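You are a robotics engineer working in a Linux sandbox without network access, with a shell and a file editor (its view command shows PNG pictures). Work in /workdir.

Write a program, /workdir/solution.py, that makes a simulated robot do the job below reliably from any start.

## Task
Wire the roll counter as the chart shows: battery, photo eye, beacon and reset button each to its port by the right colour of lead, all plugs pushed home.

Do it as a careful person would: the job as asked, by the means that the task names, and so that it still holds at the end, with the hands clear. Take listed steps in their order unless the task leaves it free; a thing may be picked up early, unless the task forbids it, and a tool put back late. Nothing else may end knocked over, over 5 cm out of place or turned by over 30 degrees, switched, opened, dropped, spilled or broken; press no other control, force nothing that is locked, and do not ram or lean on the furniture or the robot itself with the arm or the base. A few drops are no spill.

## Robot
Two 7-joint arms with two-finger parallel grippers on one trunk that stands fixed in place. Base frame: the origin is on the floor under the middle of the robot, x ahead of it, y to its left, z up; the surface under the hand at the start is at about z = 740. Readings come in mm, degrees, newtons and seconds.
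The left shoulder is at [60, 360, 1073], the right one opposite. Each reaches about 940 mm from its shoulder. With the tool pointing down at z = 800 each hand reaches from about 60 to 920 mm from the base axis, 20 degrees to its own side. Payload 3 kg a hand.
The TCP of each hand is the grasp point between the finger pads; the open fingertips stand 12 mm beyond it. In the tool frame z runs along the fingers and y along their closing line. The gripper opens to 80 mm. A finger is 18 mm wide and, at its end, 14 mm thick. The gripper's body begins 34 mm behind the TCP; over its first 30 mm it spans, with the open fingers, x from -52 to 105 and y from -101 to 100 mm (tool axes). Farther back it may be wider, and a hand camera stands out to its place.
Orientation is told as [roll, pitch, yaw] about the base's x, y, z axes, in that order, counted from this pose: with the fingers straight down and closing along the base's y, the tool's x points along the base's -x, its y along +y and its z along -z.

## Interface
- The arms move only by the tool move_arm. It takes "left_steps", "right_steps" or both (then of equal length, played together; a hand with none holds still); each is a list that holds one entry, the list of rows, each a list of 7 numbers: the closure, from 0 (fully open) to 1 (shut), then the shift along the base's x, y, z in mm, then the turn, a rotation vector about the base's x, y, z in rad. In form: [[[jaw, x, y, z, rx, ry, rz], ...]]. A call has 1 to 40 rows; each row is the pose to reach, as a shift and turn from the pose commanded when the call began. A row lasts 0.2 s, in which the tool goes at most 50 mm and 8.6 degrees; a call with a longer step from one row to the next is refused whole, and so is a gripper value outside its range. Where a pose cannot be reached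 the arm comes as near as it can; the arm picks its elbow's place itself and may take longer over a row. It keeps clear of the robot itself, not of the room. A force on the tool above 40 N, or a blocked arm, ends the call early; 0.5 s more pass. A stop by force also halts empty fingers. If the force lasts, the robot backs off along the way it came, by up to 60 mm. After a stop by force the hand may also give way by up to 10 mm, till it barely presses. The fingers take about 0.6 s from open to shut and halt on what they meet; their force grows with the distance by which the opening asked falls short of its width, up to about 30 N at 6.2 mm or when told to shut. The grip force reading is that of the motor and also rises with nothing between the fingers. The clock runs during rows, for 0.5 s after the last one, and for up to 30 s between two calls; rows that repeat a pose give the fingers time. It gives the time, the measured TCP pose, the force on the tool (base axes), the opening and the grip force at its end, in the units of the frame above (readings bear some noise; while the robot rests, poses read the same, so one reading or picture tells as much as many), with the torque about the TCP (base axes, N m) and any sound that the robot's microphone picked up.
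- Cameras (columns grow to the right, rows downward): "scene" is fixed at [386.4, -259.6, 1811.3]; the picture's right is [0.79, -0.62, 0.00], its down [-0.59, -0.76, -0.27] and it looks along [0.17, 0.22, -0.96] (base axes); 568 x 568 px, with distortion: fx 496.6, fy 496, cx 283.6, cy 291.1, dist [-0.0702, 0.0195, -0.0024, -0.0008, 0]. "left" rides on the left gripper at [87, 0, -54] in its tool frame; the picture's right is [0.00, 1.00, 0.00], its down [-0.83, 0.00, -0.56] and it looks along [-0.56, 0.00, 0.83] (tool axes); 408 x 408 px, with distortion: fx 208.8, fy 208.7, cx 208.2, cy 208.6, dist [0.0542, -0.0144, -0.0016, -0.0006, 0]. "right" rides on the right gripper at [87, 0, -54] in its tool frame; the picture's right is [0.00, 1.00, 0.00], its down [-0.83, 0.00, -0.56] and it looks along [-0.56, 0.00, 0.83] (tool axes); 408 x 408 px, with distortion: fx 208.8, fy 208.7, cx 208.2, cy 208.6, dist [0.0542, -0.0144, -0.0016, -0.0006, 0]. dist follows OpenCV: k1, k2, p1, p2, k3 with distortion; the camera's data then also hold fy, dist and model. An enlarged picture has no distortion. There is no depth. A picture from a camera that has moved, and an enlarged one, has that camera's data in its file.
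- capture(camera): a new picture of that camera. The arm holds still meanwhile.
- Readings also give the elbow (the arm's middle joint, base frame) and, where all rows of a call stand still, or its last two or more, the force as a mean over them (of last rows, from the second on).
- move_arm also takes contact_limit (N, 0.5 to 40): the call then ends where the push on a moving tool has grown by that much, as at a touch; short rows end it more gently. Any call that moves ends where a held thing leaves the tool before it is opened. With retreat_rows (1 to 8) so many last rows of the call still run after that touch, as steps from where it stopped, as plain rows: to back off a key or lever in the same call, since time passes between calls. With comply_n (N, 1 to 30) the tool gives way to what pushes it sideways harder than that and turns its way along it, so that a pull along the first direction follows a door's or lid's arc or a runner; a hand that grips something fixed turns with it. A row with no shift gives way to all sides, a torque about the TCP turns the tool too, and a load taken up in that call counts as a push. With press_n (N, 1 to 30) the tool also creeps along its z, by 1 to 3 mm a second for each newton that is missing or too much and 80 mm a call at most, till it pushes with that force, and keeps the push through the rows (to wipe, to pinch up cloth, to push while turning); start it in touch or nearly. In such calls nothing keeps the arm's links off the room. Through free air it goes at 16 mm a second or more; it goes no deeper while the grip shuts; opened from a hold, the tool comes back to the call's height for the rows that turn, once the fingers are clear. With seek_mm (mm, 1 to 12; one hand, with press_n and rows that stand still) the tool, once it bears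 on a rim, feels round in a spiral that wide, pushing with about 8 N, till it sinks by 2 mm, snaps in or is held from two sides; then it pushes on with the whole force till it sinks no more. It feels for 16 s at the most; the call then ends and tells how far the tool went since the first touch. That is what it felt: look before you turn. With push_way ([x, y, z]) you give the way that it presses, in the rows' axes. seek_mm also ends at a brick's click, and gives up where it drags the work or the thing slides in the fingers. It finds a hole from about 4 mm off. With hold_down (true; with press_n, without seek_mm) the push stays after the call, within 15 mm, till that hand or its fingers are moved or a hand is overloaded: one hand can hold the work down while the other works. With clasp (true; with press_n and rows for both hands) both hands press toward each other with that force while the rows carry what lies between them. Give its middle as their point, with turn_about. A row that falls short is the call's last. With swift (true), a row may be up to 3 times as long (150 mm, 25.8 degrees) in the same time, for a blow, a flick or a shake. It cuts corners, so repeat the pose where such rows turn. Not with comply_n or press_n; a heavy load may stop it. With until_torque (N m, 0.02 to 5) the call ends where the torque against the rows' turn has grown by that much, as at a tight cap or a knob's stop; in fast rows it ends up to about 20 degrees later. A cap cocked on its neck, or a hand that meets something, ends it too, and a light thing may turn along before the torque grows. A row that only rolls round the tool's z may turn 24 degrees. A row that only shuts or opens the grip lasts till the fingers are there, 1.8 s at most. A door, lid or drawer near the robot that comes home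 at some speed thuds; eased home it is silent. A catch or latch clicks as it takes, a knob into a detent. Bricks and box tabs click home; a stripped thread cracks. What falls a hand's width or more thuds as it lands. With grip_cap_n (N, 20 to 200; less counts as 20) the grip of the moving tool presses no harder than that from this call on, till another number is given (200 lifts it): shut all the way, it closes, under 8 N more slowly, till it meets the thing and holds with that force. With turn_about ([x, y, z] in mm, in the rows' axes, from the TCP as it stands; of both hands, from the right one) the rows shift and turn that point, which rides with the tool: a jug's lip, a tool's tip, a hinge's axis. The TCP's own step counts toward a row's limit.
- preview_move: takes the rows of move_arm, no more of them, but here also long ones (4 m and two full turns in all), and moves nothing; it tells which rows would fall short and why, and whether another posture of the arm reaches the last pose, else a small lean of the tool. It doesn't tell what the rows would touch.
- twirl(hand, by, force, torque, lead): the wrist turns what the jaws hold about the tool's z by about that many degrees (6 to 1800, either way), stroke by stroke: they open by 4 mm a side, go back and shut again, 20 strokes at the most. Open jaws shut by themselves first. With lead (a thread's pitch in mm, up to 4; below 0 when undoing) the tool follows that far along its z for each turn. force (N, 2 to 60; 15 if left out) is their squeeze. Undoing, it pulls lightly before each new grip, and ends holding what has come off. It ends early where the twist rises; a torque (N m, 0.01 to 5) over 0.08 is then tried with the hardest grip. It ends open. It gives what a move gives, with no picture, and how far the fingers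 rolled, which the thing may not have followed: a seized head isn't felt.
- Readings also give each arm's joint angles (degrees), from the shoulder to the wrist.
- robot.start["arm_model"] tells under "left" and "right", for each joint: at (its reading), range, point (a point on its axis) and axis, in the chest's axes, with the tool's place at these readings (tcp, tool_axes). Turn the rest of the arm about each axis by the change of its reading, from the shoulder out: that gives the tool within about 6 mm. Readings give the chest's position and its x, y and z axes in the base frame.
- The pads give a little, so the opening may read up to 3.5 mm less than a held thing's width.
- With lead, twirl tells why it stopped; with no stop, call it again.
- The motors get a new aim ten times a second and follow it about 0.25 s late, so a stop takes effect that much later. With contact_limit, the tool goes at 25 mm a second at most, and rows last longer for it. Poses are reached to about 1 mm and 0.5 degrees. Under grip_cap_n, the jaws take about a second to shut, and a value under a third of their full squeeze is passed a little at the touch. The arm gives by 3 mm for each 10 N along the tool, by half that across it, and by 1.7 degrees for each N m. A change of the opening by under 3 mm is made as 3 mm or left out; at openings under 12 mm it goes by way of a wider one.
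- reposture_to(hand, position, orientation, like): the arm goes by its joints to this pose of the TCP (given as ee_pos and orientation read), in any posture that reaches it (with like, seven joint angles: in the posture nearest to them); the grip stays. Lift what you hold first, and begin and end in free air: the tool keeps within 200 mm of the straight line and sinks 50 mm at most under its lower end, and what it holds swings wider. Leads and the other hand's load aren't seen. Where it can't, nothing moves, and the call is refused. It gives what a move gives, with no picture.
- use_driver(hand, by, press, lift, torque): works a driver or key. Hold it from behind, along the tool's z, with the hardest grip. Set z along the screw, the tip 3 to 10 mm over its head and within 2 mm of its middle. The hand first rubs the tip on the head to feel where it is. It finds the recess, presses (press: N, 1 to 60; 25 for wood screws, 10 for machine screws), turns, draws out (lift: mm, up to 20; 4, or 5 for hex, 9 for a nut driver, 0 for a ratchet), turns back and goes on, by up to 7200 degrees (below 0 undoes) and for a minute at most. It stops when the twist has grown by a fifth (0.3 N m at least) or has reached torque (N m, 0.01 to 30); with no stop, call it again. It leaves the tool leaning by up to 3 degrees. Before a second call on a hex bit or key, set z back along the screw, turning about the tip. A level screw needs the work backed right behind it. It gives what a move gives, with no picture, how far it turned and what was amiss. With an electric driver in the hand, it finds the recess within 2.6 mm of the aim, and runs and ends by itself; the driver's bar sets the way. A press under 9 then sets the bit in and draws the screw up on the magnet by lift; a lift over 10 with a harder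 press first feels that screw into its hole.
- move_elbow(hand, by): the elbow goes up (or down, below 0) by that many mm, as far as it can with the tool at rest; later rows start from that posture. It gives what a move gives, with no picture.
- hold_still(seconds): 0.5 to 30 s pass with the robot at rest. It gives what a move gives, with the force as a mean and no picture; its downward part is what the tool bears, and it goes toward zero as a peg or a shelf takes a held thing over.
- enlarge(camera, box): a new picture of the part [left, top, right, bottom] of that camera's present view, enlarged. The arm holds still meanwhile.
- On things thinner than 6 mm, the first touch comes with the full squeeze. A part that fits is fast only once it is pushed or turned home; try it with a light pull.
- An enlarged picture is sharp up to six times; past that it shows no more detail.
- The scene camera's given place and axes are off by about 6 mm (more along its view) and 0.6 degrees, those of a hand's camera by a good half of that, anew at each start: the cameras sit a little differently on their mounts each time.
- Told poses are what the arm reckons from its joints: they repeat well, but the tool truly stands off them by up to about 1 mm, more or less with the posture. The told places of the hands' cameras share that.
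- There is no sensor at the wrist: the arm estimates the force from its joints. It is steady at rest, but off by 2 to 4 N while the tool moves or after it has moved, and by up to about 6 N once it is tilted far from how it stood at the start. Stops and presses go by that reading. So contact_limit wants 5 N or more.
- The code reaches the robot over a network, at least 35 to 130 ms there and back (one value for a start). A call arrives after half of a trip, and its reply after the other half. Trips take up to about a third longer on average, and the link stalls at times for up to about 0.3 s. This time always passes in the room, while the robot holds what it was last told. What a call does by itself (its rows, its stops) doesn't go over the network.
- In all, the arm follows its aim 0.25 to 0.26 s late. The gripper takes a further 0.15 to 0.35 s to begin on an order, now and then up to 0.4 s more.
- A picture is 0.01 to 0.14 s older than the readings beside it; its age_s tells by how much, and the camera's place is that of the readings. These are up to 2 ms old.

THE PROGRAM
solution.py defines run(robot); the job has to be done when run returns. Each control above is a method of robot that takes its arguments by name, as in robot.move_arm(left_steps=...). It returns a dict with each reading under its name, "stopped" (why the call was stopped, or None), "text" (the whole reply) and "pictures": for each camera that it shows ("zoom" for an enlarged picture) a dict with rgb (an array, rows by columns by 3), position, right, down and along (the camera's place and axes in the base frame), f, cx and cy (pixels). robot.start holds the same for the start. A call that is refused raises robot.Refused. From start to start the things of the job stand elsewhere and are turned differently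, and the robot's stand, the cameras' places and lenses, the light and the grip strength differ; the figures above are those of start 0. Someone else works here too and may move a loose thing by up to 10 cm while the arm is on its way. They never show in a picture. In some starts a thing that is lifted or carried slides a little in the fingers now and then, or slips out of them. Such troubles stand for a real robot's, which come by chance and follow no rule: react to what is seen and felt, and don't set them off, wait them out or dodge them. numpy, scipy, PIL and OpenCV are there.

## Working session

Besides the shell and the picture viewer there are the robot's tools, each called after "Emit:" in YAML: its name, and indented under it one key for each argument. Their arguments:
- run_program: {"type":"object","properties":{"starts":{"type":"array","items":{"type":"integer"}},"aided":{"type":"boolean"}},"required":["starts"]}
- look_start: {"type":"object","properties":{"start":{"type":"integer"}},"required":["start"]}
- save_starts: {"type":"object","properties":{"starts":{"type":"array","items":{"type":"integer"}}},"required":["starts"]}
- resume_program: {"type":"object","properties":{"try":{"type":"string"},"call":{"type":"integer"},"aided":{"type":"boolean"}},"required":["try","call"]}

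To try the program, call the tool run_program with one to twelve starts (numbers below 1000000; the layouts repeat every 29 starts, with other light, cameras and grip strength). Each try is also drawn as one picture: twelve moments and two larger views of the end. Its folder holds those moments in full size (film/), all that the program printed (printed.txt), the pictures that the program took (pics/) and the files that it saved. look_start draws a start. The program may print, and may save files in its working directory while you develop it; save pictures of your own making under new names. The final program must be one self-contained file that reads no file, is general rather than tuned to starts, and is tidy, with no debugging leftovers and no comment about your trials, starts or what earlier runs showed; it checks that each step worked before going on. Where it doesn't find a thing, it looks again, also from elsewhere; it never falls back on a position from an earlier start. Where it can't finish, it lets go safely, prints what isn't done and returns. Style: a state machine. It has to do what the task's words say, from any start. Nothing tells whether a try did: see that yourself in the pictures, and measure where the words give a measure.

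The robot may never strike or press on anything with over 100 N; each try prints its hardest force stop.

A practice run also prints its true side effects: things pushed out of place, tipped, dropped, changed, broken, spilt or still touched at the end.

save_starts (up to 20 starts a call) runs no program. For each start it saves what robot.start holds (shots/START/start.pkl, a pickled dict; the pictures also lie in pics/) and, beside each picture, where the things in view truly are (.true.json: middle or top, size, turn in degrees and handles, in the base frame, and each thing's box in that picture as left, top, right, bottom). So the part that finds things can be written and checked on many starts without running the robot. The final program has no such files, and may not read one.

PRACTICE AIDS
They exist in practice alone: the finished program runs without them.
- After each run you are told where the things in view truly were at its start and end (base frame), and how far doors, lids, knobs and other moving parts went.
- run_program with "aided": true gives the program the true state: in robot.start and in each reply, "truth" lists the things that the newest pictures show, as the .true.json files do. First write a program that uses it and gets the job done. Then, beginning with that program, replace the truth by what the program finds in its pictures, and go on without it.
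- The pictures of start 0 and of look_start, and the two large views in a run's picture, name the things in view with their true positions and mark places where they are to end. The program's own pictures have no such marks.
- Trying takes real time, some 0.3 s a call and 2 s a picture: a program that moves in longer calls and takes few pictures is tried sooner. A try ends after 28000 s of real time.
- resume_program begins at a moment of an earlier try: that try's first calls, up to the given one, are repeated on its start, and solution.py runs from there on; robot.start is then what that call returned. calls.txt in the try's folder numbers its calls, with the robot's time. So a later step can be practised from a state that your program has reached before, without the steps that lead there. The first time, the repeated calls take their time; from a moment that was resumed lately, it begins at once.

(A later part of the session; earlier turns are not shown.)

```bash
cd /workdir && ls && wc -l src/*.py dev/*.py && cat build.sh && cat src/a_head.py
```

```text
__pycache__
build.sh
dev
pics
runs
shots
solution.py
src
start0
view
  178 src/a_head.py
  106 src/b_row.py
   53 src/c_room.py
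  238 src/d_leads.py
   96 src/e_arm.py
  199 src/f_plan.py
  282 src/g_job.py
   70 dev/base.py
   26 dev/cam.py
   10 dev/first.py
   17 dev/hand.py
   11 dev/inhand.py
   47 dev/lib.py
   11 dev/mont.py
   24 dev/rect.py
   44 dev/row0.py
   13 dev/shifts.py
   13 dev/t1.py
   13 dev/t10.py
   14 dev/t11.py
   12 dev/t2.py
   15 dev/t3.py
   25 dev/t4.py
   30 dev/t5.py
   13 dev/t6.py
   30 dev/t7.py
   35 dev/t8.py
   18 dev/t9.py
   63 dev/tail.py
 1706 total
#!/bin/bash
cd /workdir
if [ "$1" = dev ]; then cat src/[a-z]_*.py dev/tail.py > solution.py; else cat src/[a-z]_*.py > solution.py; fi
python3 -m py_compile solution.py && (python3 -m pyflakes solution.py 2>/dev/null; wc -l solution.py)
"""Wires the roll counter: each device to its port, by the lead that the chart shows.

The program finds the row of boxes, calibrates both hand cameras on its sockets and then
works through the leads with a state machine (class Job). Lengths are in mm, angles in
degrees. All planning is done in the row's frame: x points into the boxes' faces, y to the
left along them, z up from the table.
"""
from dataclasses import dataclass

import cv2
import numpy as np
from scipy import ndimage, optimize, sparse, spatial
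from scipy.spatial.transform import Rotation


@dataclass(frozen=True)
class Lead:
    colour: str
    hue: float
    hue_range: float
    pin: float      # length of the plugs' pins
    device: str
    port: str
    hand: str       # the side on which it is laid out


# The chart.
LEADS = (Lead("red", 2, 9, 10, "battery", "12 V", "left"),
         Lead("yellow", 47, 9, 14, "photo eye", "SENSOR", "left"),
         Lead("blue", 211, 18, 14, "beacon", "LAMP", "right"),
         Lead("green", 139, 22, 30, "reset button", "RESET", "right"))

# The equipment: where each socket sits along the row, and the sizes of plug and cord.
SOCKETS = {"battery": 225.0, "photo eye": 143.0, "LAMP": 67.5, "12 V": 22.5,
           "RESET": -22.5, "SENSOR": -67.5, "beacon": -143.0, "reset button": -225.0}
SOCKET_HEIGHT = 40.0
BODY_RADIUS, BODY_LENGTH, BOOT_RADIUS, BOOT_LENGTH = 7.0, 30.0, 5.0, 10.0
CORD_RADIUS, CORD_LENGTH = 2.5, 390.0
TABLE_HEIGHT = 740.0

# The robot.
SIDE = {"left": 1, "right": -1}
SHOULDER = np.array([60.0, 360.0, 0.0])     # the left one, from the chest
WRIST = np.array([88.0, 0.0, -207.0])       # in the tool's frame
ARM_LENGTH = 705.0                          # from the shoulder to the wrist
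FULL_OPENING, FINGER_WIDTH, FINGER_THICKNESS = 80.0, 18.0, 14.0
FINGERTIP = 12.0                            # beyond the TCP

# The way of working. A plug is held with the fingers leaning ahead, which keeps the hand off the boxes.
GRIP_TILT = 25.0
GRIP_BEHIND = 24.0                          # the TCP behind the front of the plug's body
TIP_HEIGHT = 1.3                            # the fingertips over the table in a grasp
SKEWS = (0, -13, 13, -26, 26)
WIDE_SKEWS = (*SKEWS, -36, 36, -45, 45)
CARRY_HEIGHT, SAFE_HEIGHT, HOIST_HEIGHT = 80.0, 150.0, 460.0
TRIES_PER_LEAD = 10

UP = np.array([0.0, 0.0, 1.0])


# ---------------------------------------------------------------- geometry

def unit(v):
    return v / np.linalg.norm(v, axis=-1, keepdims=True)


def heading(yaw):
    return np.array([np.cos(np.radians(yaw)), np.sin(np.radians(yaw)), 0.0])


def yaw_of(v):
    return float(np.degrees(np.arctan2(v[1], v[0])))


def wrap(angle):
    return (angle + 180) % 360 - 180


def lattice(*axes):
    return np.array(np.meshgrid(*axes), float).reshape(len(axes), -1).T


@dataclass(frozen=True)
class Pose:
    p: np.ndarray
    R: np.ndarray

    def __matmul__(self, other):
        return Pose(self.p + self.R @ other.p, self.R @ other.R)

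    def inverse(self):
        return Pose(-self.R.T @ self.p, self.R.T)

    def apply(self, points):
        return np.asarray(points, float) @ self.R.T + self.p


def pose_from(six):
    return Pose(np.array(six[:3], float), Rotation.from_rotvec(six[3:], degrees=True).as_matrix())


FINGERS_DOWN = np.diag([-1.0, 1.0, -1.0])


def stance_at(point, tilt, yaw):
    """A stance of a hand is its TCP, how far its fingers lean ahead from straight down, and its yaw."""
    return np.r_[point, tilt, yaw].astype(float)


def raised(stance, by):
    return stance + [0, 0, by, 0, 0]


def at_height(stance, height):
    return raised(stance, height - stance[2])


def tool_pose(stance):
    turn = Rotation.from_euler("yz", [-stance[3], stance[4]], degrees=True).as_matrix()
    return Pose(stance[:3], turn @ FINGERS_DOWN)


def steps_along(stances, step):
    """The way through these stances, in steps of at most `step` mm and a matching turn."""
    steps = []
    for a, b in zip(stances, stances[1:]):
        count = max(np.linalg.norm((b - a)[:3]) / step, np.linalg.norm((b - a)[3:]) / min(7.5, step / 3), 1)
        steps += list(np.linspace(a, b, int(np.ceil(count)) + 1)[1:])
    return steps


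IDENTITY = pose_from([0] * 6)


# ---------------------------------------------------------------- pictures

class View:
    """A picture with its camera; `frame` and `mount` re-express and correct the camera's pose."""

    def __init__(self, picture, frame=IDENTITY, mount=IDENTITY):
        self.rgb = np.asarray(picture["rgb"], np.float32) / 255
        axes = np.array([picture["right"], picture["down"], picture["along"]], float).T
        told = Pose(np.array(picture["position"], float), Rotation.from_matrix(axes).as_matrix())
        self.pose = frame.inverse() @ told @ mount
        self.focal = np.array([picture["f"], picture.get("fy", picture["f"])], float)
        self.centre = np.array([picture["cx"], picture["cy"]], float)
        self.dist = np.array(picture.get("dist", np.zeros(5)), float)

    def project(self, points, pose=None):
        pose = pose or self.pose
        q = (np.asarray(points, float) - pose.p) @ pose.R
        depth = np.maximum(q[..., 2], 1.0)
        x, y = q[..., 0] / depth, q[..., 1] / depth
        k1, k2, p1, p2, k3 = self.dist
        r2 = np.minimum(x * x + y * y, 2.5)
        gain = 1 + r2 * (k1 + r2 * (k2 + r2 * k3))
        u = x * gain + 2 * p1 * x * y + p2 * (r2 + 2 * x * x)
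        v = y * gain + 2 * p2 * x * y + p1 * (r2 + 2 * y * y)
        return np.stack([u, v], -1) * self.focal + self.centre

    def rays(self):
        """The way that each pixel looks."""
        rows, columns = self.rgb.shape[:2]
        level = (lattice(np.arange(columns), np.arange(rows)) - self.centre) / self.focal
        level = cv2.undistortPoints(level[:, None], np.eye(3), self.dist).reshape(rows, columns, 2)
        return (unit(np.dstack([level, np.ones((rows, columns))])) @ self.pose.R.T + 1e-9).astype(np.float32)

    def inside(self, pixels, border=0):
        return np.all((pixels >= border) & (pixels <= np.array(self.rgb.shape[1::-1]) - 1 - border), -1)


def sample(image, pixels):
    """Values of an image at an array (rows, columns, 2) of pixel places; 0 outside of it."""
    return cv2.remap(image.astype(np.float32), pixels.astype(np.float32), None, cv2.INTER_LINEAR)


def blur(image, sigma):
    return cv2.GaussianBlur(image.astype(np.float32), (0, 0), sigma)
```

```bash
cd /workdir && cat src/c_room.py src/e_arm.py
```

```text
# ---------------------------------------------------------------- what is in the hand's way

# Solids in the row's frame, each as its lowest and its highest corner.
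BOXES = np.array([
    [[0, 190, 0], [70, 260, 76]], [[44, 197, 0], [66, 253, 90]],            # battery, terminals
    [[0, 118, 0], [60, 168, 76]], [[20, 131, 0], [57, 155, 114]],           # photo eye, head
    [[0, -95, 0], [70, 95, 76]],                                            # counter
    [[0, -168, 0], [60, -118, 76]], [[13, -163, 0], [53, -123, 122]],       # beacon, lamp
    [[0, -257, 0], [64, -193, 76]], [[11, -246, 0], [53, -204, 102]],       # reset box, button
    [[-19, 215, 0], [89, 235, 5]], [[-19, 133, 0], [79, 153, 5]], [[-19, -10, 0], [89, 10, 5]],
    [[-19, -153, 0], [79, -133, 5]], [[-19, -235, 0], [83, -215, 5]],       # screw tabs
    [[160, -205, 0], [400, 205, 50]], [[190, -222, 45], [400, 222, 120]],   # chart on its feet
    [[222, -222, 45], [400, 222, 200]], [[260, -222, 45], [400, 222, 345]]], float)
TABLE_FRONT, TABLE_BACK, TABLE_SIDE = -200.0, 420.0, 640.0


def solids_with(plugged):
    """The boxes, and the room that plugs and their stiff cords take up in these sockets."""
    plug = np.array([[[-BODY_LENGTH - BOOT_LENGTH, -BODY_RADIUS, -BODY_RADIUS], [0, BODY_RADIUS, BODY_RADIUS]],
                     [[-80, -10, -14], [-BODY_LENGTH - BOOT_LENGTH, 10, 3]]])
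    return np.concatenate([BOXES, *[plug + [0, SOCKETS[socket], SOCKET_HEIGHT] for socket in plugged]])


# Points on the outside of the gripper's body, its camera and the wrist, in the tool's frame.
HAND = np.r_[lattice([-24, 0, 24], np.linspace(-102, 102, 18), [-34]),
             lattice([-28, 28], np.linspace(-102, 102, 9), [-55, -100]),
             lattice([-52], [-18, 0, 18], [-44, -64, -84]),
             lattice([77], [-15, 15], [-62]), lattice([95], [-15, 15], [-49]), lattice([111], [-15, 15], [-72]),
             lattice([-55, 55], [-55, 0, 55], [-130, -180, -230])]


def hand_shape(opening):
    finger = np.r_[lattice([-9, 9], [opening / 2, opening / 2 + 14], [12, -6, -20]),
                   lattice([-11, 11], [opening / 2 + 27], [-20, -34])]
    return np.r_[HAND, finger, finger * [1, -1, 1]]


def gaps(points, solids):
    """How far each point is from the nearest solid."""
    outside = np.maximum(np.maximum(solids[:, 0] - points[:, None], points[:, None] - solids[:, 1]), 0)
    return np.sqrt((outside ** 2).sum(2).min(1))


def clearance(stances, shape, solids):
    """The least gap between the solids and a shape that rides with the tool through these stances."""
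    return min(gaps(tool_pose(stance).apply(shape), solids).min() for stance in stances)


def on_table(points, margin=0.0):
    x, y = points[..., 0], points[..., 1]
    return (x > TABLE_FRONT + margin) & (x < TABLE_BACK - margin) & (abs(y) < TABLE_SIDE - margin)


# ---------------------------------------------------------------- an arm

class Arm:
    """One arm with its camera, moved by stances in the row's frame."""

    def __init__(self, robot, name):
        self.robot, self.name, self.side = robot, name, SIDE[name]
        self.frame, self.mount = row_frame(0, 0, 0), IDENTITY
        self.opening = FULL_OPENING
        self.read(robot.start)
        self.lens = View(robot.start["pictures"][name], self.tool)
        self.shoulder = np.array(robot.start["chest position"]) + SHOULDER * [1, self.side, 1]

    def read(self, reply):
        turn = Rotation.from_euler("xyz", reply[f"{self.name}_orientation"], degrees=True).as_matrix()
        self.tool = Pose(np.array(reply[f"{self.name}_ee_pos"], float), turn @ FINGERS_DOWN)
        self.width = reply[f"{self.name}_width"]
        self.stopped = reply["stopped"]
        self.heard = " ".join(line for line in reply["text"].splitlines() if line.startswith("heard"))

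    def holds(self, thickness):
        return max(thickness - 3.5, 1) < self.width < thickness + 1.5

    @property
    def stance(self):
        pose = self.frame.inverse() @ self.tool
        _, pitch, yaw = Rotation.from_matrix(pose.R @ FINGERS_DOWN).as_euler("xyz", degrees=True)
        return stance_at(pose.p, -pitch, self.wrist_yaw(yaw))

    def wrist_yaw(self, yaw):
        """The same heading, counted within the turn that this wrist has."""
        middle = -60 * self.side
        return middle + wrap(yaw - middle)

    def spare_reach(self, stance):
        """Roughly how much nearer than the arm's limits a stance is."""
        wrist = (self.frame @ tool_pose(stance)).apply(WRIST)
        return min(ARM_LENGTH - np.linalg.norm(wrist - self.shoulder), 155 - abs(stance[4] + 60 * self.side))

    def rows(self, stances):
        poses = [self.frame @ tool_pose(stance) for stance in stances]
        return [[1 - self.opening / FULL_OPENING, *(pose.p - self.tool.p).tolist(),
                 *Rotation.from_matrix(pose.R @ self.tool.R.T).as_rotvec().tolist()] for pose in poses]

    def reaches(self, stances):
        """Asks the robot whether the hand can go from here through these stances."""
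        steps = steps_along([self.stance, *stances], 45)
        steps = [steps[round(i)] for i in np.linspace(0, len(steps) - 1, min(len(steps), 40))]
        return "fall short" not in self.robot.preview_move(**{f"{self.name}_steps": [self.rows(steps)]})["text"]

    def play(self, rows, **options):
        self.read(self.robot.move_arm(**{f"{self.name}_steps": [rows]}, **options))

    def stay(self, rows, **options):
        self.play([[1 - self.opening / FULL_OPENING] + [0.0] * 6] * rows, **options)

    def move(self, stances, step=45, **options):
        """Goes through the stances, `step` mm a row; tells whether it got to the last."""
        steps = steps_along([self.stance, *stances], step)
        for first in range(0, len(steps), 40):
            self.play(self.rows(steps[first:first + 40]), **options)
            if self.stopped:
                return False
        return np.linalg.norm((self.stance - stances[-1])[:3]) < 4

    def way_to(self, goal, solids):
        """A way for the empty hand: straight if that is high and clear, else over the top."""
        here = self.stance
        if (min(here[2], goal[2]) > 90
                and clearance(steps_along([here, goal], 25), hand_shape(FULL_OPENING), solids) > 20):
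            return [goal]
        return [at_height(here, max(here[2], SAFE_HEIGHT)), at_height(goal, max(goal[2], SAFE_HEIGHT)), goal]

    def set_jaws(self, opening):
        self.opening = opening
        self.stay(2)

    def pixels_of(self, points):
        """Where the hand's camera now sees these points."""
        return self.lens.project((self.tool.inverse() @ self.frame).apply(points), self.lens.pose @ self.mount)

    def picture(self):
        return self.robot.capture(camera=self.name)["pictures"][self.name]

    def look(self, at=None):
        """The camera's whole view, or the part of it around the points `at`, enlarged."""
        if at is None:
            return View(self.picture(), self.frame, self.mount)
        size = np.array(self.lens.rgb.shape[1::-1])
        pixels = np.clip(self.pixels_of(at), 0, size)
        side = int(np.clip(np.ptp(pixels, axis=0).max(), size.min() / 6, size.min()))
        corner = np.clip((pixels.min(0) + pixels.max(0) - side) / 2, 0, size - side).astype(int)
        reply = self.robot.enlarge(camera=self.name, box=[*corner.tolist(), *(corner + side).tolist()])
        return View(reply["pictures"]["zoom"], self.frame, self.mount)
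```

```bash
cd /workdir && cat src/d_leads.py
```

```text
# ---------------------------------------------------------------- the leads

@dataclass(frozen=True)
class Plug:
    centre: np.ndarray      # of its body
    axis: np.ndarray        # towards its pin

    def point(self, ahead):
        return self.centre + np.multiply.outer(ahead, self.axis)

    def beside(self, point):
        """How far to the left of its line a point is."""
        return np.cross(self.axis, point - self.centre)[2]

    @property
    def yaw(self):
        return yaw_of(self.axis)

    @property
    def pitch(self):
        return float(np.degrees(np.arcsin(self.axis[2])))


def ramp(value, zero, one):
    return np.clip((value - zero) / (one - zero), 0, 1)


class Sight:
    """What a picture shows of the leads: for each a map of its colour, with the solids masked out."""

    def __init__(self, view, solids):
        self.view = view
        rays, eye = view.rays(), view.pose.p
        self.free = rays[..., 2] < -0.15
        for low, high in solids:
            a, b = (low - 1.5 - eye) / rays, (high + 1.5 - eye) / rays
            self.free &= np.maximum(np.minimum(a, b).max(2), 0) > np.maximum(a, b).min(2)
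        table = self.free & on_table(eye - rays * eye[2] / np.minimum(rays[..., 2:], -0.15))
        rgb = blur(view.rgb, 0.6)
        rgb /= np.median(rgb[table] if table.sum() > 500 else rgb.reshape(-1, 3), 0) + 1e-3
        self.hue, self.saturation, self.value = cv2.split(cv2.cvtColor(rgb, cv2.COLOR_RGB2HSV))
        self.colours = {lead: self.colour_map(lead) * self.free for lead in LEADS}

    def colour_map(self, lead):
        """1 on the lead's colour, 0 off it, and a half on its edges."""
        chroma = self.saturation * self.value * ramp(abs(wrap(self.hue - lead.hue)), lead.hue_range + 6, lead.hue_range)
        near = np.ones((5, 5))
        vivid = cv2.dilate(ramp(self.saturation, 0.25, 0.42) * ramp(chroma, 0.1, 0.2), near)
        return ramp(chroma / (cv2.dilate(chroma, near) + 1e-3), 0.25, 0.75) * vivid

    def at(self, image, points):
        pixels = self.view.project(points)
        return sample(image, pixels.reshape(-1, pixels.shape[-2], 2)).reshape(pixels.shape[:-1])

    def from_above(self, lead, height, step=2.0):
        """The colour map redrawn on a level plane: the grid's points and the values there."""
        x, y = np.meshgrid(np.arange(TABLE_FRONT - 90, 300, step), np.arange(-TABLE_SIDE, TABLE_SIDE, step))
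        grid = np.dstack([x, y, np.full_like(x, height)])
        near = np.linalg.norm(grid - self.view.pose.p, axis=2) < 620
        return grid, self.at(self.colours[lead], grid) * near

    def cord_points(self, lead):
        """Points along the middle of a lead's cord, taken to lie on the table."""
        grid, colour = self.from_above(lead, CORD_RADIUS)
        labels, _ = ndimage.label(colour > 0.4, np.ones((3, 3)))
        colour = blur(colour * (np.bincount(labels.ravel())[labels] >= 12) * (labels > 0), 1.0)
        return grid[(colour > 0.25) & (colour > 0.8 * cv2.dilate(colour, np.ones((3, 3))))]

    def plug_scores(self, lead, centres, axes):
        """How well plugs at these places fit: a thick coloured body, a dark boot, then the cord."""
        sides = unit(np.cross(axes, centres - self.view.pose.p))

        def read(image, ahead, aside):
            s, t = lattice(ahead, aside).T[..., None]
            return self.at(image, centres[:, None] + s * axes[:, None] + t * sides[:, None])

        colour = self.colours[lead]
        body = read(colour, [-11, -5, 0, 5, 11], [-4.5, 0, 4.5]).mean(1)
        beside = read(colour, [-10, 0, 10], [-11, 11]).mean(1)
        ahead = read(colour, [27], [-4.5, 0, 4.5]).mean(1)
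        boot = read(colour, [-23], [-4.5, 0, 4.5]).mean(1)
        dark = read(ramp(self.value, 0.8, 0.35), [-20, -22], [-1.5, 1.5]).mean(1)
        cord = read(colour, [-32, -39], [-3, 0, 3]).max(1)
        return body * (0.55 + 0.25 * cord + 0.2 * dark) - 0.6 * beside - 0.25 * (ahead + boot)

    def plugs(self, lead):
        """The plugs of a lead that lie in view."""
        grid, colour = self.from_above(lead, BODY_RADIUS)
        thick = cv2.blur(colour, (5, 5))
        spots = grid[thick > max(0.62, np.sort(thick.ravel())[-600])]
        if len(spots) == 0:
            return []
        axes = np.tile([heading(yaw) for yaw in range(0, 360, 10)], (len(spots), 1))
        centres = np.repeat(spots, 36, 0)
        scores = self.plug_scores(lead, centres, axes)
        found = []
        while scores.max() > 0.45 and len(found) < 2:
            i = scores.argmax()
            plug = self.fit_plug(lead, Plug(centres[i], axes[i]))
            scores[np.linalg.norm(centres - centres[i], axis=1) < 13] = 0
            if (plug and self.view.inside(self.view.project(plug.point(np.array([-38, 38])))).all()
                    and all(np.linalg.norm(plug.centre - other.centre) > 12 for other in found)):
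                found.append(plug)
        return found

    def outline(self, plug):
        """Points on the edge of a plug's coloured body as seen from here, and the ways outwards."""
        ray = unit(plug.centre - self.view.pose.p)
        side = unit(np.cross(plug.axis, ray))
        top = np.cross(plug.axis, side)
        from_behind = plug.axis @ ray > 0
        half, edge = BODY_LENGTH / 2, []
        for sign in (-1, 1):
            edge += [(plug.point(s) + sign * BODY_RADIUS * side, sign * side) for s in np.linspace(-12, 12, 7)]
        for angle in np.radians([55, 72, 90, 108, 125]):
            across, up = np.cos(angle) * side, np.sin(angle) * top
            edge.append((plug.point(half) + BODY_RADIUS * (across + (up if from_behind else -up)), plug.axis))
            edge.append((plug.point(-half) + (BOOT_RADIUS if from_behind else BODY_RADIUS) * (across + up), -plug.axis))
        return np.array(edge).transpose(1, 0, 2)

    def fit_plug(self, lead, plug):
        """Moves a plug at its height till its outline lies on the colour's edges; None if it won't."""
        def placed(x):
            return Plug(np.array([x[0], x[1], plug.centre[2]]), heading(x[2]))

        def residuals(x, edges, ways, used):
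            points = self.view.project(self.outline(placed(x))[0])
            return np.r_[(((edges - points) * ways).sum(1) / (ways ** 2).sum(1) - x[3])[used], 0.5 * x[3]]

        x = np.r_[plug.centre[:2], plug.yaw, 0.0]
        for reach in (6.0, 4.0, 3.0):
            points, outwards = self.outline(placed(x))
            steps = np.linspace(-reach, reach, 25)
            profile = self.at(self.colours[lead], points[:, None] + steps[:, None] * outwards[:, None])
            inner, outer = profile[:, :4].mean(1), profile[:, -3:].mean(1)
            used = inner - outer > 0.4
            if used[:14].sum() < 6 or used[14:].sum() < 3:
                return None
            share = np.clip((profile - outer[:, None]) / np.maximum(inner - outer, 0.4)[:, None], 0, 1).mean(1)
            edges = self.view.project(points + (2 * share[:, None] - 1) * reach * outwards)
            ways = self.view.project(points + outwards) - self.view.project(points)
            x = optimize.least_squares(residuals, x, loss="soft_l1", f_scale=0.5, args=(edges, ways, used)).x
        return placed(x)

    def seated_gap(self, lead, socket):
        """How far the plug in a socket stands out from being home; None if there is no such plug."""
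        axis = heading(0)
        home = np.array([-BODY_LENGTH, SOCKETS[socket], SOCKET_HEIGHT])
        side = unit(np.cross(axis, home - self.view.pose.p))
        step, length = 0.25, 32
        ahead, aside = np.arange(-lead.pin - 12, 14, step), np.arange(-11, 11, step)
        colour = self.at(self.colours[lead], home + ahead[:, None, None] * axis + aside[:, None] * side)
        body = ndimage.uniform_filter(colour, (length, int(12 / step)), mode="constant")
        edge = body[length:] - body[:-length]
        return -float(ahead[edge.max(1).argmax() + length // 2]) if edge.max() > 0.55 else None

    def behind(self, points, plug):
        """Which of the points are seen where a plug's body is."""
        rays = unit(points - self.view.pose.p)
        spine = plug.point(np.linspace(-12, 12, 7)) - self.view.pose.p
        return np.linalg.norm(np.cross(rays[:, None], spine), axis=2).min(1) < BODY_RADIUS + 3.5


def arc_sides(view, centres, radius, half_angle):
    """The colours just inside and just outside the upper arcs of circles that face the camera."""
    angles = np.radians(np.linspace(-half_angle, half_angle, 15))
    spokes = np.c_[0 * angles, np.sin(angles), np.cos(angles)]
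    rgb = blur(view.rgb, 1.2)
    return [sample(rgb, view.project(centres[:, None] + (radius + by) * spokes)) for by in (-0.4, 0.4)]


def held_plug(view, tcp, lead):
    """The plug between the fingers, seen from behind; None if it is unclear.

    Its place follows from the arcs of its black boot and of its front rim. Where it points
    down so far that the rim is hidden, it is taken to lie along the line of sight.
    """
    pure = cv2.cvtColor(np.float32([[[lead.hue, 1, 1]]]), cv2.COLOR_HSV2RGB).ravel()
    rears = tcp + lattice([GRIP_BEHIND - BODY_LENGTH], np.arange(-1.5, 1.6, 0.25), np.arange(-16, -2, 0.2))
    inside, outside = arc_sides(view, rears, BOOT_RADIUS - 0.3, 70)
    scores = ((outside - inside) @ unit(pure - pure.mean())).mean(1)
    if scores.max() < 0.04:
        return None
    rear = rears[scores.argmax()]

    ray = rear + BODY_RADIUS * UP - view.pose.p
    hidden = rear + BODY_LENGTH * ray / ray[0]
    noses = hidden + lattice([0], np.arange(-3, 3.1, 0.3), np.arange(0.8, 15, 0.15))
    inside, outside = arc_sides(view, noses, BODY_RADIUS - 0.1, 42)
    scores = np.percentile(np.linalg.norm(outside - inside, axis=2) / ((outside + inside).max(2) + 0.1), 30, axis=1)
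    nose = noses[scores.argmax()] if scores.max() > 0.03 else hidden
    held_plug.scores = scores.max()
    return Plug((rear + nose) / 2, unit(nose - rear))


@dataclass(frozen=True)
class Lay:
    """How a lead lies: its loose plugs and points along its cord, and the outline of all other leads."""
    lead: Lead
    plugs: list
    cord: np.ndarray
    others: np.ndarray

    def clutter(self, but=None):
        """Points, each as thick as a cord and as high as its z, that stand for all that lies about."""
        return np.concatenate([self.cord + CORD_RADIUS * UP, self.others,
                               *[plug_points(plug, self.lead) for plug in self.plugs if plug is not but]])


def plug_points(plug, lead):
    ahead, aside = np.r_[lattice(np.arange(-13, 14, 4), [-4.5, 4.5]), lattice(np.arange(-24, 16 + lead.pin, 4), [0])].T
    return plug.point(ahead) + np.outer(aside, np.cross(UP, plug.axis)) + BODY_RADIUS * UP


def linked(points, reach=16):
    tree = spatial.cKDTree(points)
    return tree.sparse_distance_matrix(tree, reach).tocsr()


def without_specks(points):
    """Those points that are part of a long strand on the table."""
    if len(points) == 0:
        return points
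    _, labels = sparse.csgraph.connected_components(linked(points))
    return points[np.bincount(labels, on_table(points, 5))[labels] >= 25]


def read_lay(sight, lead):
    plugs, cords = {}, {}
    for each in LEADS:
        cords[each] = without_specks(sight.cord_points(each))
        plugs[each] = sight.plugs(each) if len(cords[each]) else []
        for plug in plugs[each]:
            cords[each] = cords[each][~sight.behind(cords[each], plug)]
    others = [Lay(each, plugs[each], cords[each], np.zeros((0, 3))).clutter() for each in LEADS if each != lead]
    return Lay(lead, plugs[lead], cords[lead], np.concatenate(others))
```

```bash
cd /workdir && cat src/f_plan.py
```

```text
# ---------------------------------------------------------------- planning

@dataclass(frozen=True)
class Grasp:
    stance: np.ndarray
    opening: float
    cost: float
    thickness: float    # of what it takes


def tip_drop(tilt):
    """How far the lowest edge of the fingertips is below the TCP."""
    return FINGERTIP * np.cos(np.radians(tilt)) + FINGER_WIDTH / 2 * np.sin(np.radians(tilt))


def spare_room(stance, opening, solids):
    """The hand's least gap to the solids on its way down to a stance."""
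    return clearance([raised(stance, by) for by in (0, 25, 60, 120)], hand_shape(opening), solids)


def finger_room(clutter, stance):
    """How far to either side the fingers can reach in a stance before they stand on some of the clutter."""
    offsets = (clutter - stance[:3]) @ tool_pose(stance).R
    in_line = (abs(offsets[:, 0]) < FINGER_WIDTH / 2 + 4) & (offsets[:, 2] < FINGERTIP + 0.5)
    return abs(offsets[in_line, 1]).min(initial=99) - CORD_RADIUS


def grasps_at(arm, point, courses, skews, thickness, tip_height, tilts, clutter, solids):
    """The ways to close the fingers round something that runs through `point` along one of the courses.

    The hand may stand askew to it, since the pads turn it straight as they close.
    """
    grasps = []
    for course, askew, tilt in lattice(courses, skews, tilts):
        stance = stance_at(point * [1, 1, 0] + (tip_height + tip_drop(tilt)) * UP, tilt, arm.wrist_yaw(course + askew))
        snug = thickness / np.cos(np.radians(askew)) + FINGER_WIDTH * np.tan(np.radians(abs(askew)))
        play = min(2 * (finger_room(clutter, stance) - FINGER_THICKNESS - 1) - snug, 18)
        if play >= 6 and arm.spare_reach(stance) > 0:
            gap = spare_room(stance, snug + play, solids)
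            if gap > 5:
                cost = 0.5 * abs(askew) + 0.4 * tilt + 2 * max(15 - gap, 0) + 1.5 * (18 - play) + 0.1 * abs(stance[4])
                grasps.append(Grasp(stance, snug + play, cost, thickness))
    return sorted(grasps, key=lambda grasp: grasp.cost)


def plug_grasps(arm, plug, lay, solids):
    """The ways to take a plug as it is to be held for plugging in, best first."""
    point = plug.point(BODY_LENGTH / 2 - GRIP_BEHIND)
    if not on_table(point):
        return []
    clutter = lay.clutter(but=plug)
    clutter = clutter[np.linalg.norm((clutter - plug.point(-25))[:, :2], axis=1) > 9]
    return grasps_at(arm, point, [plug.yaw], SKEWS, 2 * BODY_RADIUS, TIP_HEIGHT, [GRIP_TILT], clutter, solids)


def carrying_way(start, goal, lead, solids):
    """A low way for a plug to the front of a socket, round the end of the row if need be."""
    plug = tool_pose(stance_at([0, 0, 0], GRIP_TILT, 0)).inverse().apply(
        lattice([0, GRIP_BEHIND, GRIP_BEHIND + lead.pin], [-BODY_RADIUS, BODY_RADIUS], [-tip_drop(GRIP_TILT)]))
    shape = np.r_[hand_shape(2 * BODY_RADIUS), plug]
    last = at_height(goal, CARRY_HEIGHT)
    ways = [[at_height(start, CARRY_HEIGHT), last, goal]]
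    for height in (CARRY_HEIGHT, 115, SAFE_HEIGHT):
        for yaw, x in lattice([start[4] / 2, start[4], 0], [goal[0], -130]):
            ways.append([at_height(start, height), stance_at([x, start[1], height], GRIP_TILT, yaw), last, goal])
    needed = min(12, clearance([start, goal], shape, solids) - 1)
    return next((way for way in ways if clearance(steps_along(way, 15), shape, solids) > needed), ways[-1])


def hoisting_way(start, goal, side):
    """A way that lifts a lead by one plug till it hangs free, and lays it out beside the row."""
    return [at_height(start, 120),
            stance_at([0, side * 400, HOIST_HEIGHT], GRIP_TILT, 0),
            stance_at([0, side * 400, HOIST_HEIGHT - 30], GRIP_TILT, 0),
            stance_at([-120, goal[1] + side * 90, 230], GRIP_TILT, 0),
            at_height(goal, CARRY_HEIGHT), goal]


def pinches(arm, lay, plug, solids):
    """Where a lead can be held to shift `plug`: (cost, grasp, length of cord up to it), best first.

    The plug itself, the cord next to it and the bend between two loose plugs give the surest result.
    """
    found = []
    for ahead in (-7, 0, 7) if on_table(plug.centre) else ():
        grasps = grasps_at(arm, plug.point(ahead), [plug.yaw, plug.yaw + 180], WIDE_SKEWS, 2 * BODY_RADIUS,
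                           2 * CORD_RADIUS + 0.8, [0], lay.clutter(but=plug), solids)
        found += [(grasp.cost + abs(ahead), grasp, 0) for grasp in grasps[:2]]
    if len(lay.cord) == 0:
        return found
    tree = spatial.cKDTree(lay.cord)
    ends = [tree.query(each.point(-BODY_LENGTH))[1] for each in (plug, *lay.plugs)]
    lengths = sparse.csgraph.dijkstra(linked(lay.cord), indices=ends)
    clutter = lay.clutter()
    for i in np.unique(np.round(lay.cord / 10), axis=0, return_index=True)[1]:
        near = lay.cord[tree.query_ball_point(lay.cord[i], 11)]
        length = min(lengths[0, i], CORD_LENGTH - lengths[1:, i].min()) if np.isinf(lengths[0, i]) else lengths[0, i]
        if not (10 < length < CORD_LENGTH - 80 and on_table(lay.cord[i], 3) and len(near) > 5):
            continue
        point = lay.cord[tree.query_ball_point(lay.cord[i], 4)].mean(0)
        course = yaw_of(np.linalg.svd(near - near.mean(0))[2][0])
        along, across = abs((clutter - point) @ np.c_[heading(course), heading(course + 90)]).T
        apart = clutter[(along > 22) | (across > 11)]
        doubt = 10 + 0.6 * max(length - 30, 0)
        if len(lay.plugs) == 2:
            doubt = min(doubt, 0.6 * abs(length - CORD_LENGTH / 2))
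        grasps = grasps_at(arm, point, [course, course + 180], (0, -20, 20, -40, 40), 2 * CORD_RADIUS,
                           TIP_HEIGHT, [0, 15, 30], apart, solids)
        found += [(grasp.cost + min(doubt, 70), grasp, length) for grasp in grasps[:2]]
    return sorted(found, key=lambda pinch: pinch[0])


def towed(start, goal, trailer):
    """By how many degrees something at `trailer` swings round while its hitch goes straight to `goal`."""
    back, bar = (start - goal)[:2], (trailer - start)[:2]
    angle = wrap(yaw_of(bar) - yaw_of(back))
    shrink = np.exp(-np.linalg.norm(back) / np.linalg.norm(bar))
    return 2 * np.degrees(np.arctan(np.tan(np.radians(angle) / 2) * shrink)) - angle


def moved(plug, start, goal, swing):
    turn = pose_from([0, 0, 0, 0, 0, swing])
    return Plug(goal + turn.apply(plug.centre - start), turn.apply(plug.axis))


def place_cost(arm, plug, clutter, solids):
    """How poor a place this would be for a plug that is to be picked up, allowing for its doubt."""
    point = plug.point(BODY_LENGTH / 2 - GRIP_BEHIND) * [1, 1, 0] + (TIP_HEIGHT + tip_drop(GRIP_TILT)) * UP
    stances = [stance_at(point, GRIP_TILT, arm.wrist_yaw(plug.yaw + askew)) for askew in (-15, 15)]
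    gap = max(clearance([stance], hand_shape(36), solids) for stance in stances)
    crowd = np.linalg.norm((clutter - point)[:, :2], axis=1).min(initial=99)
    return (3 * max(35 - gap, 0) + 3 * max(30 - max(map(arm.spare_reach, stances)), 0) + 1.5 * max(45 - crowd, 0)
            + 1.5 * max(TABLE_FRONT + 150 - plug.centre[0], 0) + 3 * max(abs(plug.centre[1]) + 110 - TABLE_SIDE, 0)
            + 0.3 * max(abs(plug.yaw) - 20, 0))


def carries(arm, start, plug, lay, solids):
    """Short moves of a plug that is held closely: (cost, goal, swing) for each."""
    far_cord = lay.cord[np.linalg.norm(lay.cord - plug.centre, axis=1) > 70]
    clutter = np.concatenate([far_cord, Lay(lay.lead, lay.plugs, far_cord[:0], lay.others).clutter(but=plug)])
    front = lay.cord[:, 0].min(initial=0)
    for dx, dy, swing in lattice(np.arange(-125, 76, 25), np.arange(-125, 126, 25), [-20, 0, 20]):
        if 20 < np.hypot(dx, dy) < 140:
            goal = start + [dx, dy, 0]
            overhang = max(TABLE_FRONT - front - dx, 0) if dx < 0 else 0
            after = moved(plug, start, goal, swing)
            crossed = sum(other.beside(plug.centre) * other.beside(after.centre) < 0
                          for other in lay.plugs if other is not plug)
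            yield (0.3 * np.hypot(dx, dy) + 0.4 * abs(swing) + 0.7 * overhang + 50 * crossed
                   + place_cost(arm, after, clutter, solids)), goal, swing


def tows(arm, start, plug, lay, solids):
    """Straight tows of a lead with its plugs trailing: (cost, goal, swing) for each."""
    middle = np.mean([each.centre for each in lay.plugs], 0)
    others = spatial.cKDTree(np.r_[lay.others[:, :2], [[9e3, 0]]])
    for goal in lattice(np.arange(TABLE_FRONT + 12, 101, 30), arm.side * np.arange(20, 581, 35), [0]):
        angle = abs(wrap(yaw_of(middle - start) - yaw_of(start - goal)))
        if angle > 100 or np.linalg.norm(goal - start) < 40:
            continue
        hitches = np.linspace(start, goal, 7)[1:]
        trail = np.array([moved(each, start, hitch, towed(start, hitch, middle)).centre
                          for hitch in hitches for each in lay.plugs])
        swing = towed(start, goal, middle)
        yield (0.1 * np.linalg.norm(goal - start) + 0.4 * max(angle - 45, 0) + 4 * (gaps(trail, solids) < 5).sum()
               + 5 * (others.query(trail[:, :2])[0] < 15).sum()
               + place_cost(arm, moved(plug, start, goal, swing), lay.others, solids)), goal, swing


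def plan_shift(arm, lay, plug, anchor, spent, solids):
    """Where to pinch a lead and how to move it, so that `plug` comes to lie in the open.

    `anchor` is where its cord leaves the other plug if that is in already; places in `spent`
    have been tried in vain. Returns the grasp and the way from it, or None.
    """
    plans, tried = [], []
    for cost, grasp, length in pinches(arm, lay, plug, solids):
        start = grasp.stance[:3] * [1, 1, 0]
        if any(np.linalg.norm(grasp.stance - other) < 40 for other in tried):
            continue
        tried.append(grasp.stance)
        cost += 60 * sum(np.linalg.norm(start - other) < 25 for other in spent)
        for more, goal, swing in (carries if length < 70 else tows)(arm, start, plug, lay, solids):
            end = stance_at(goal + grasp.stance[2] * UP, grasp.stance[3], grasp.stance[4] + swing)
            if (on_table(goal, 10) and arm.spare_reach(end) > 0
                    and (anchor is None or np.linalg.norm(goal - anchor) < CORD_LENGTH - length - 20)):
                plans.append((cost + more, grasp, end))
        if len(tried) == 8:
            break
    for _, grasp, end in sorted(plans, key=lambda plan: plan[0])[:100]:
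        for lift in (18, 45, 75):
            way = [raised(grasp.stance, lift), raised(end, lift), end]
            if clearance(steps_along(way, 15), hand_shape(grasp.opening), solids) > 5:
                if arm.reaches(arm.way_to(grasp.stance, solids) + way):
                    return grasp, way
                break
    return None
```

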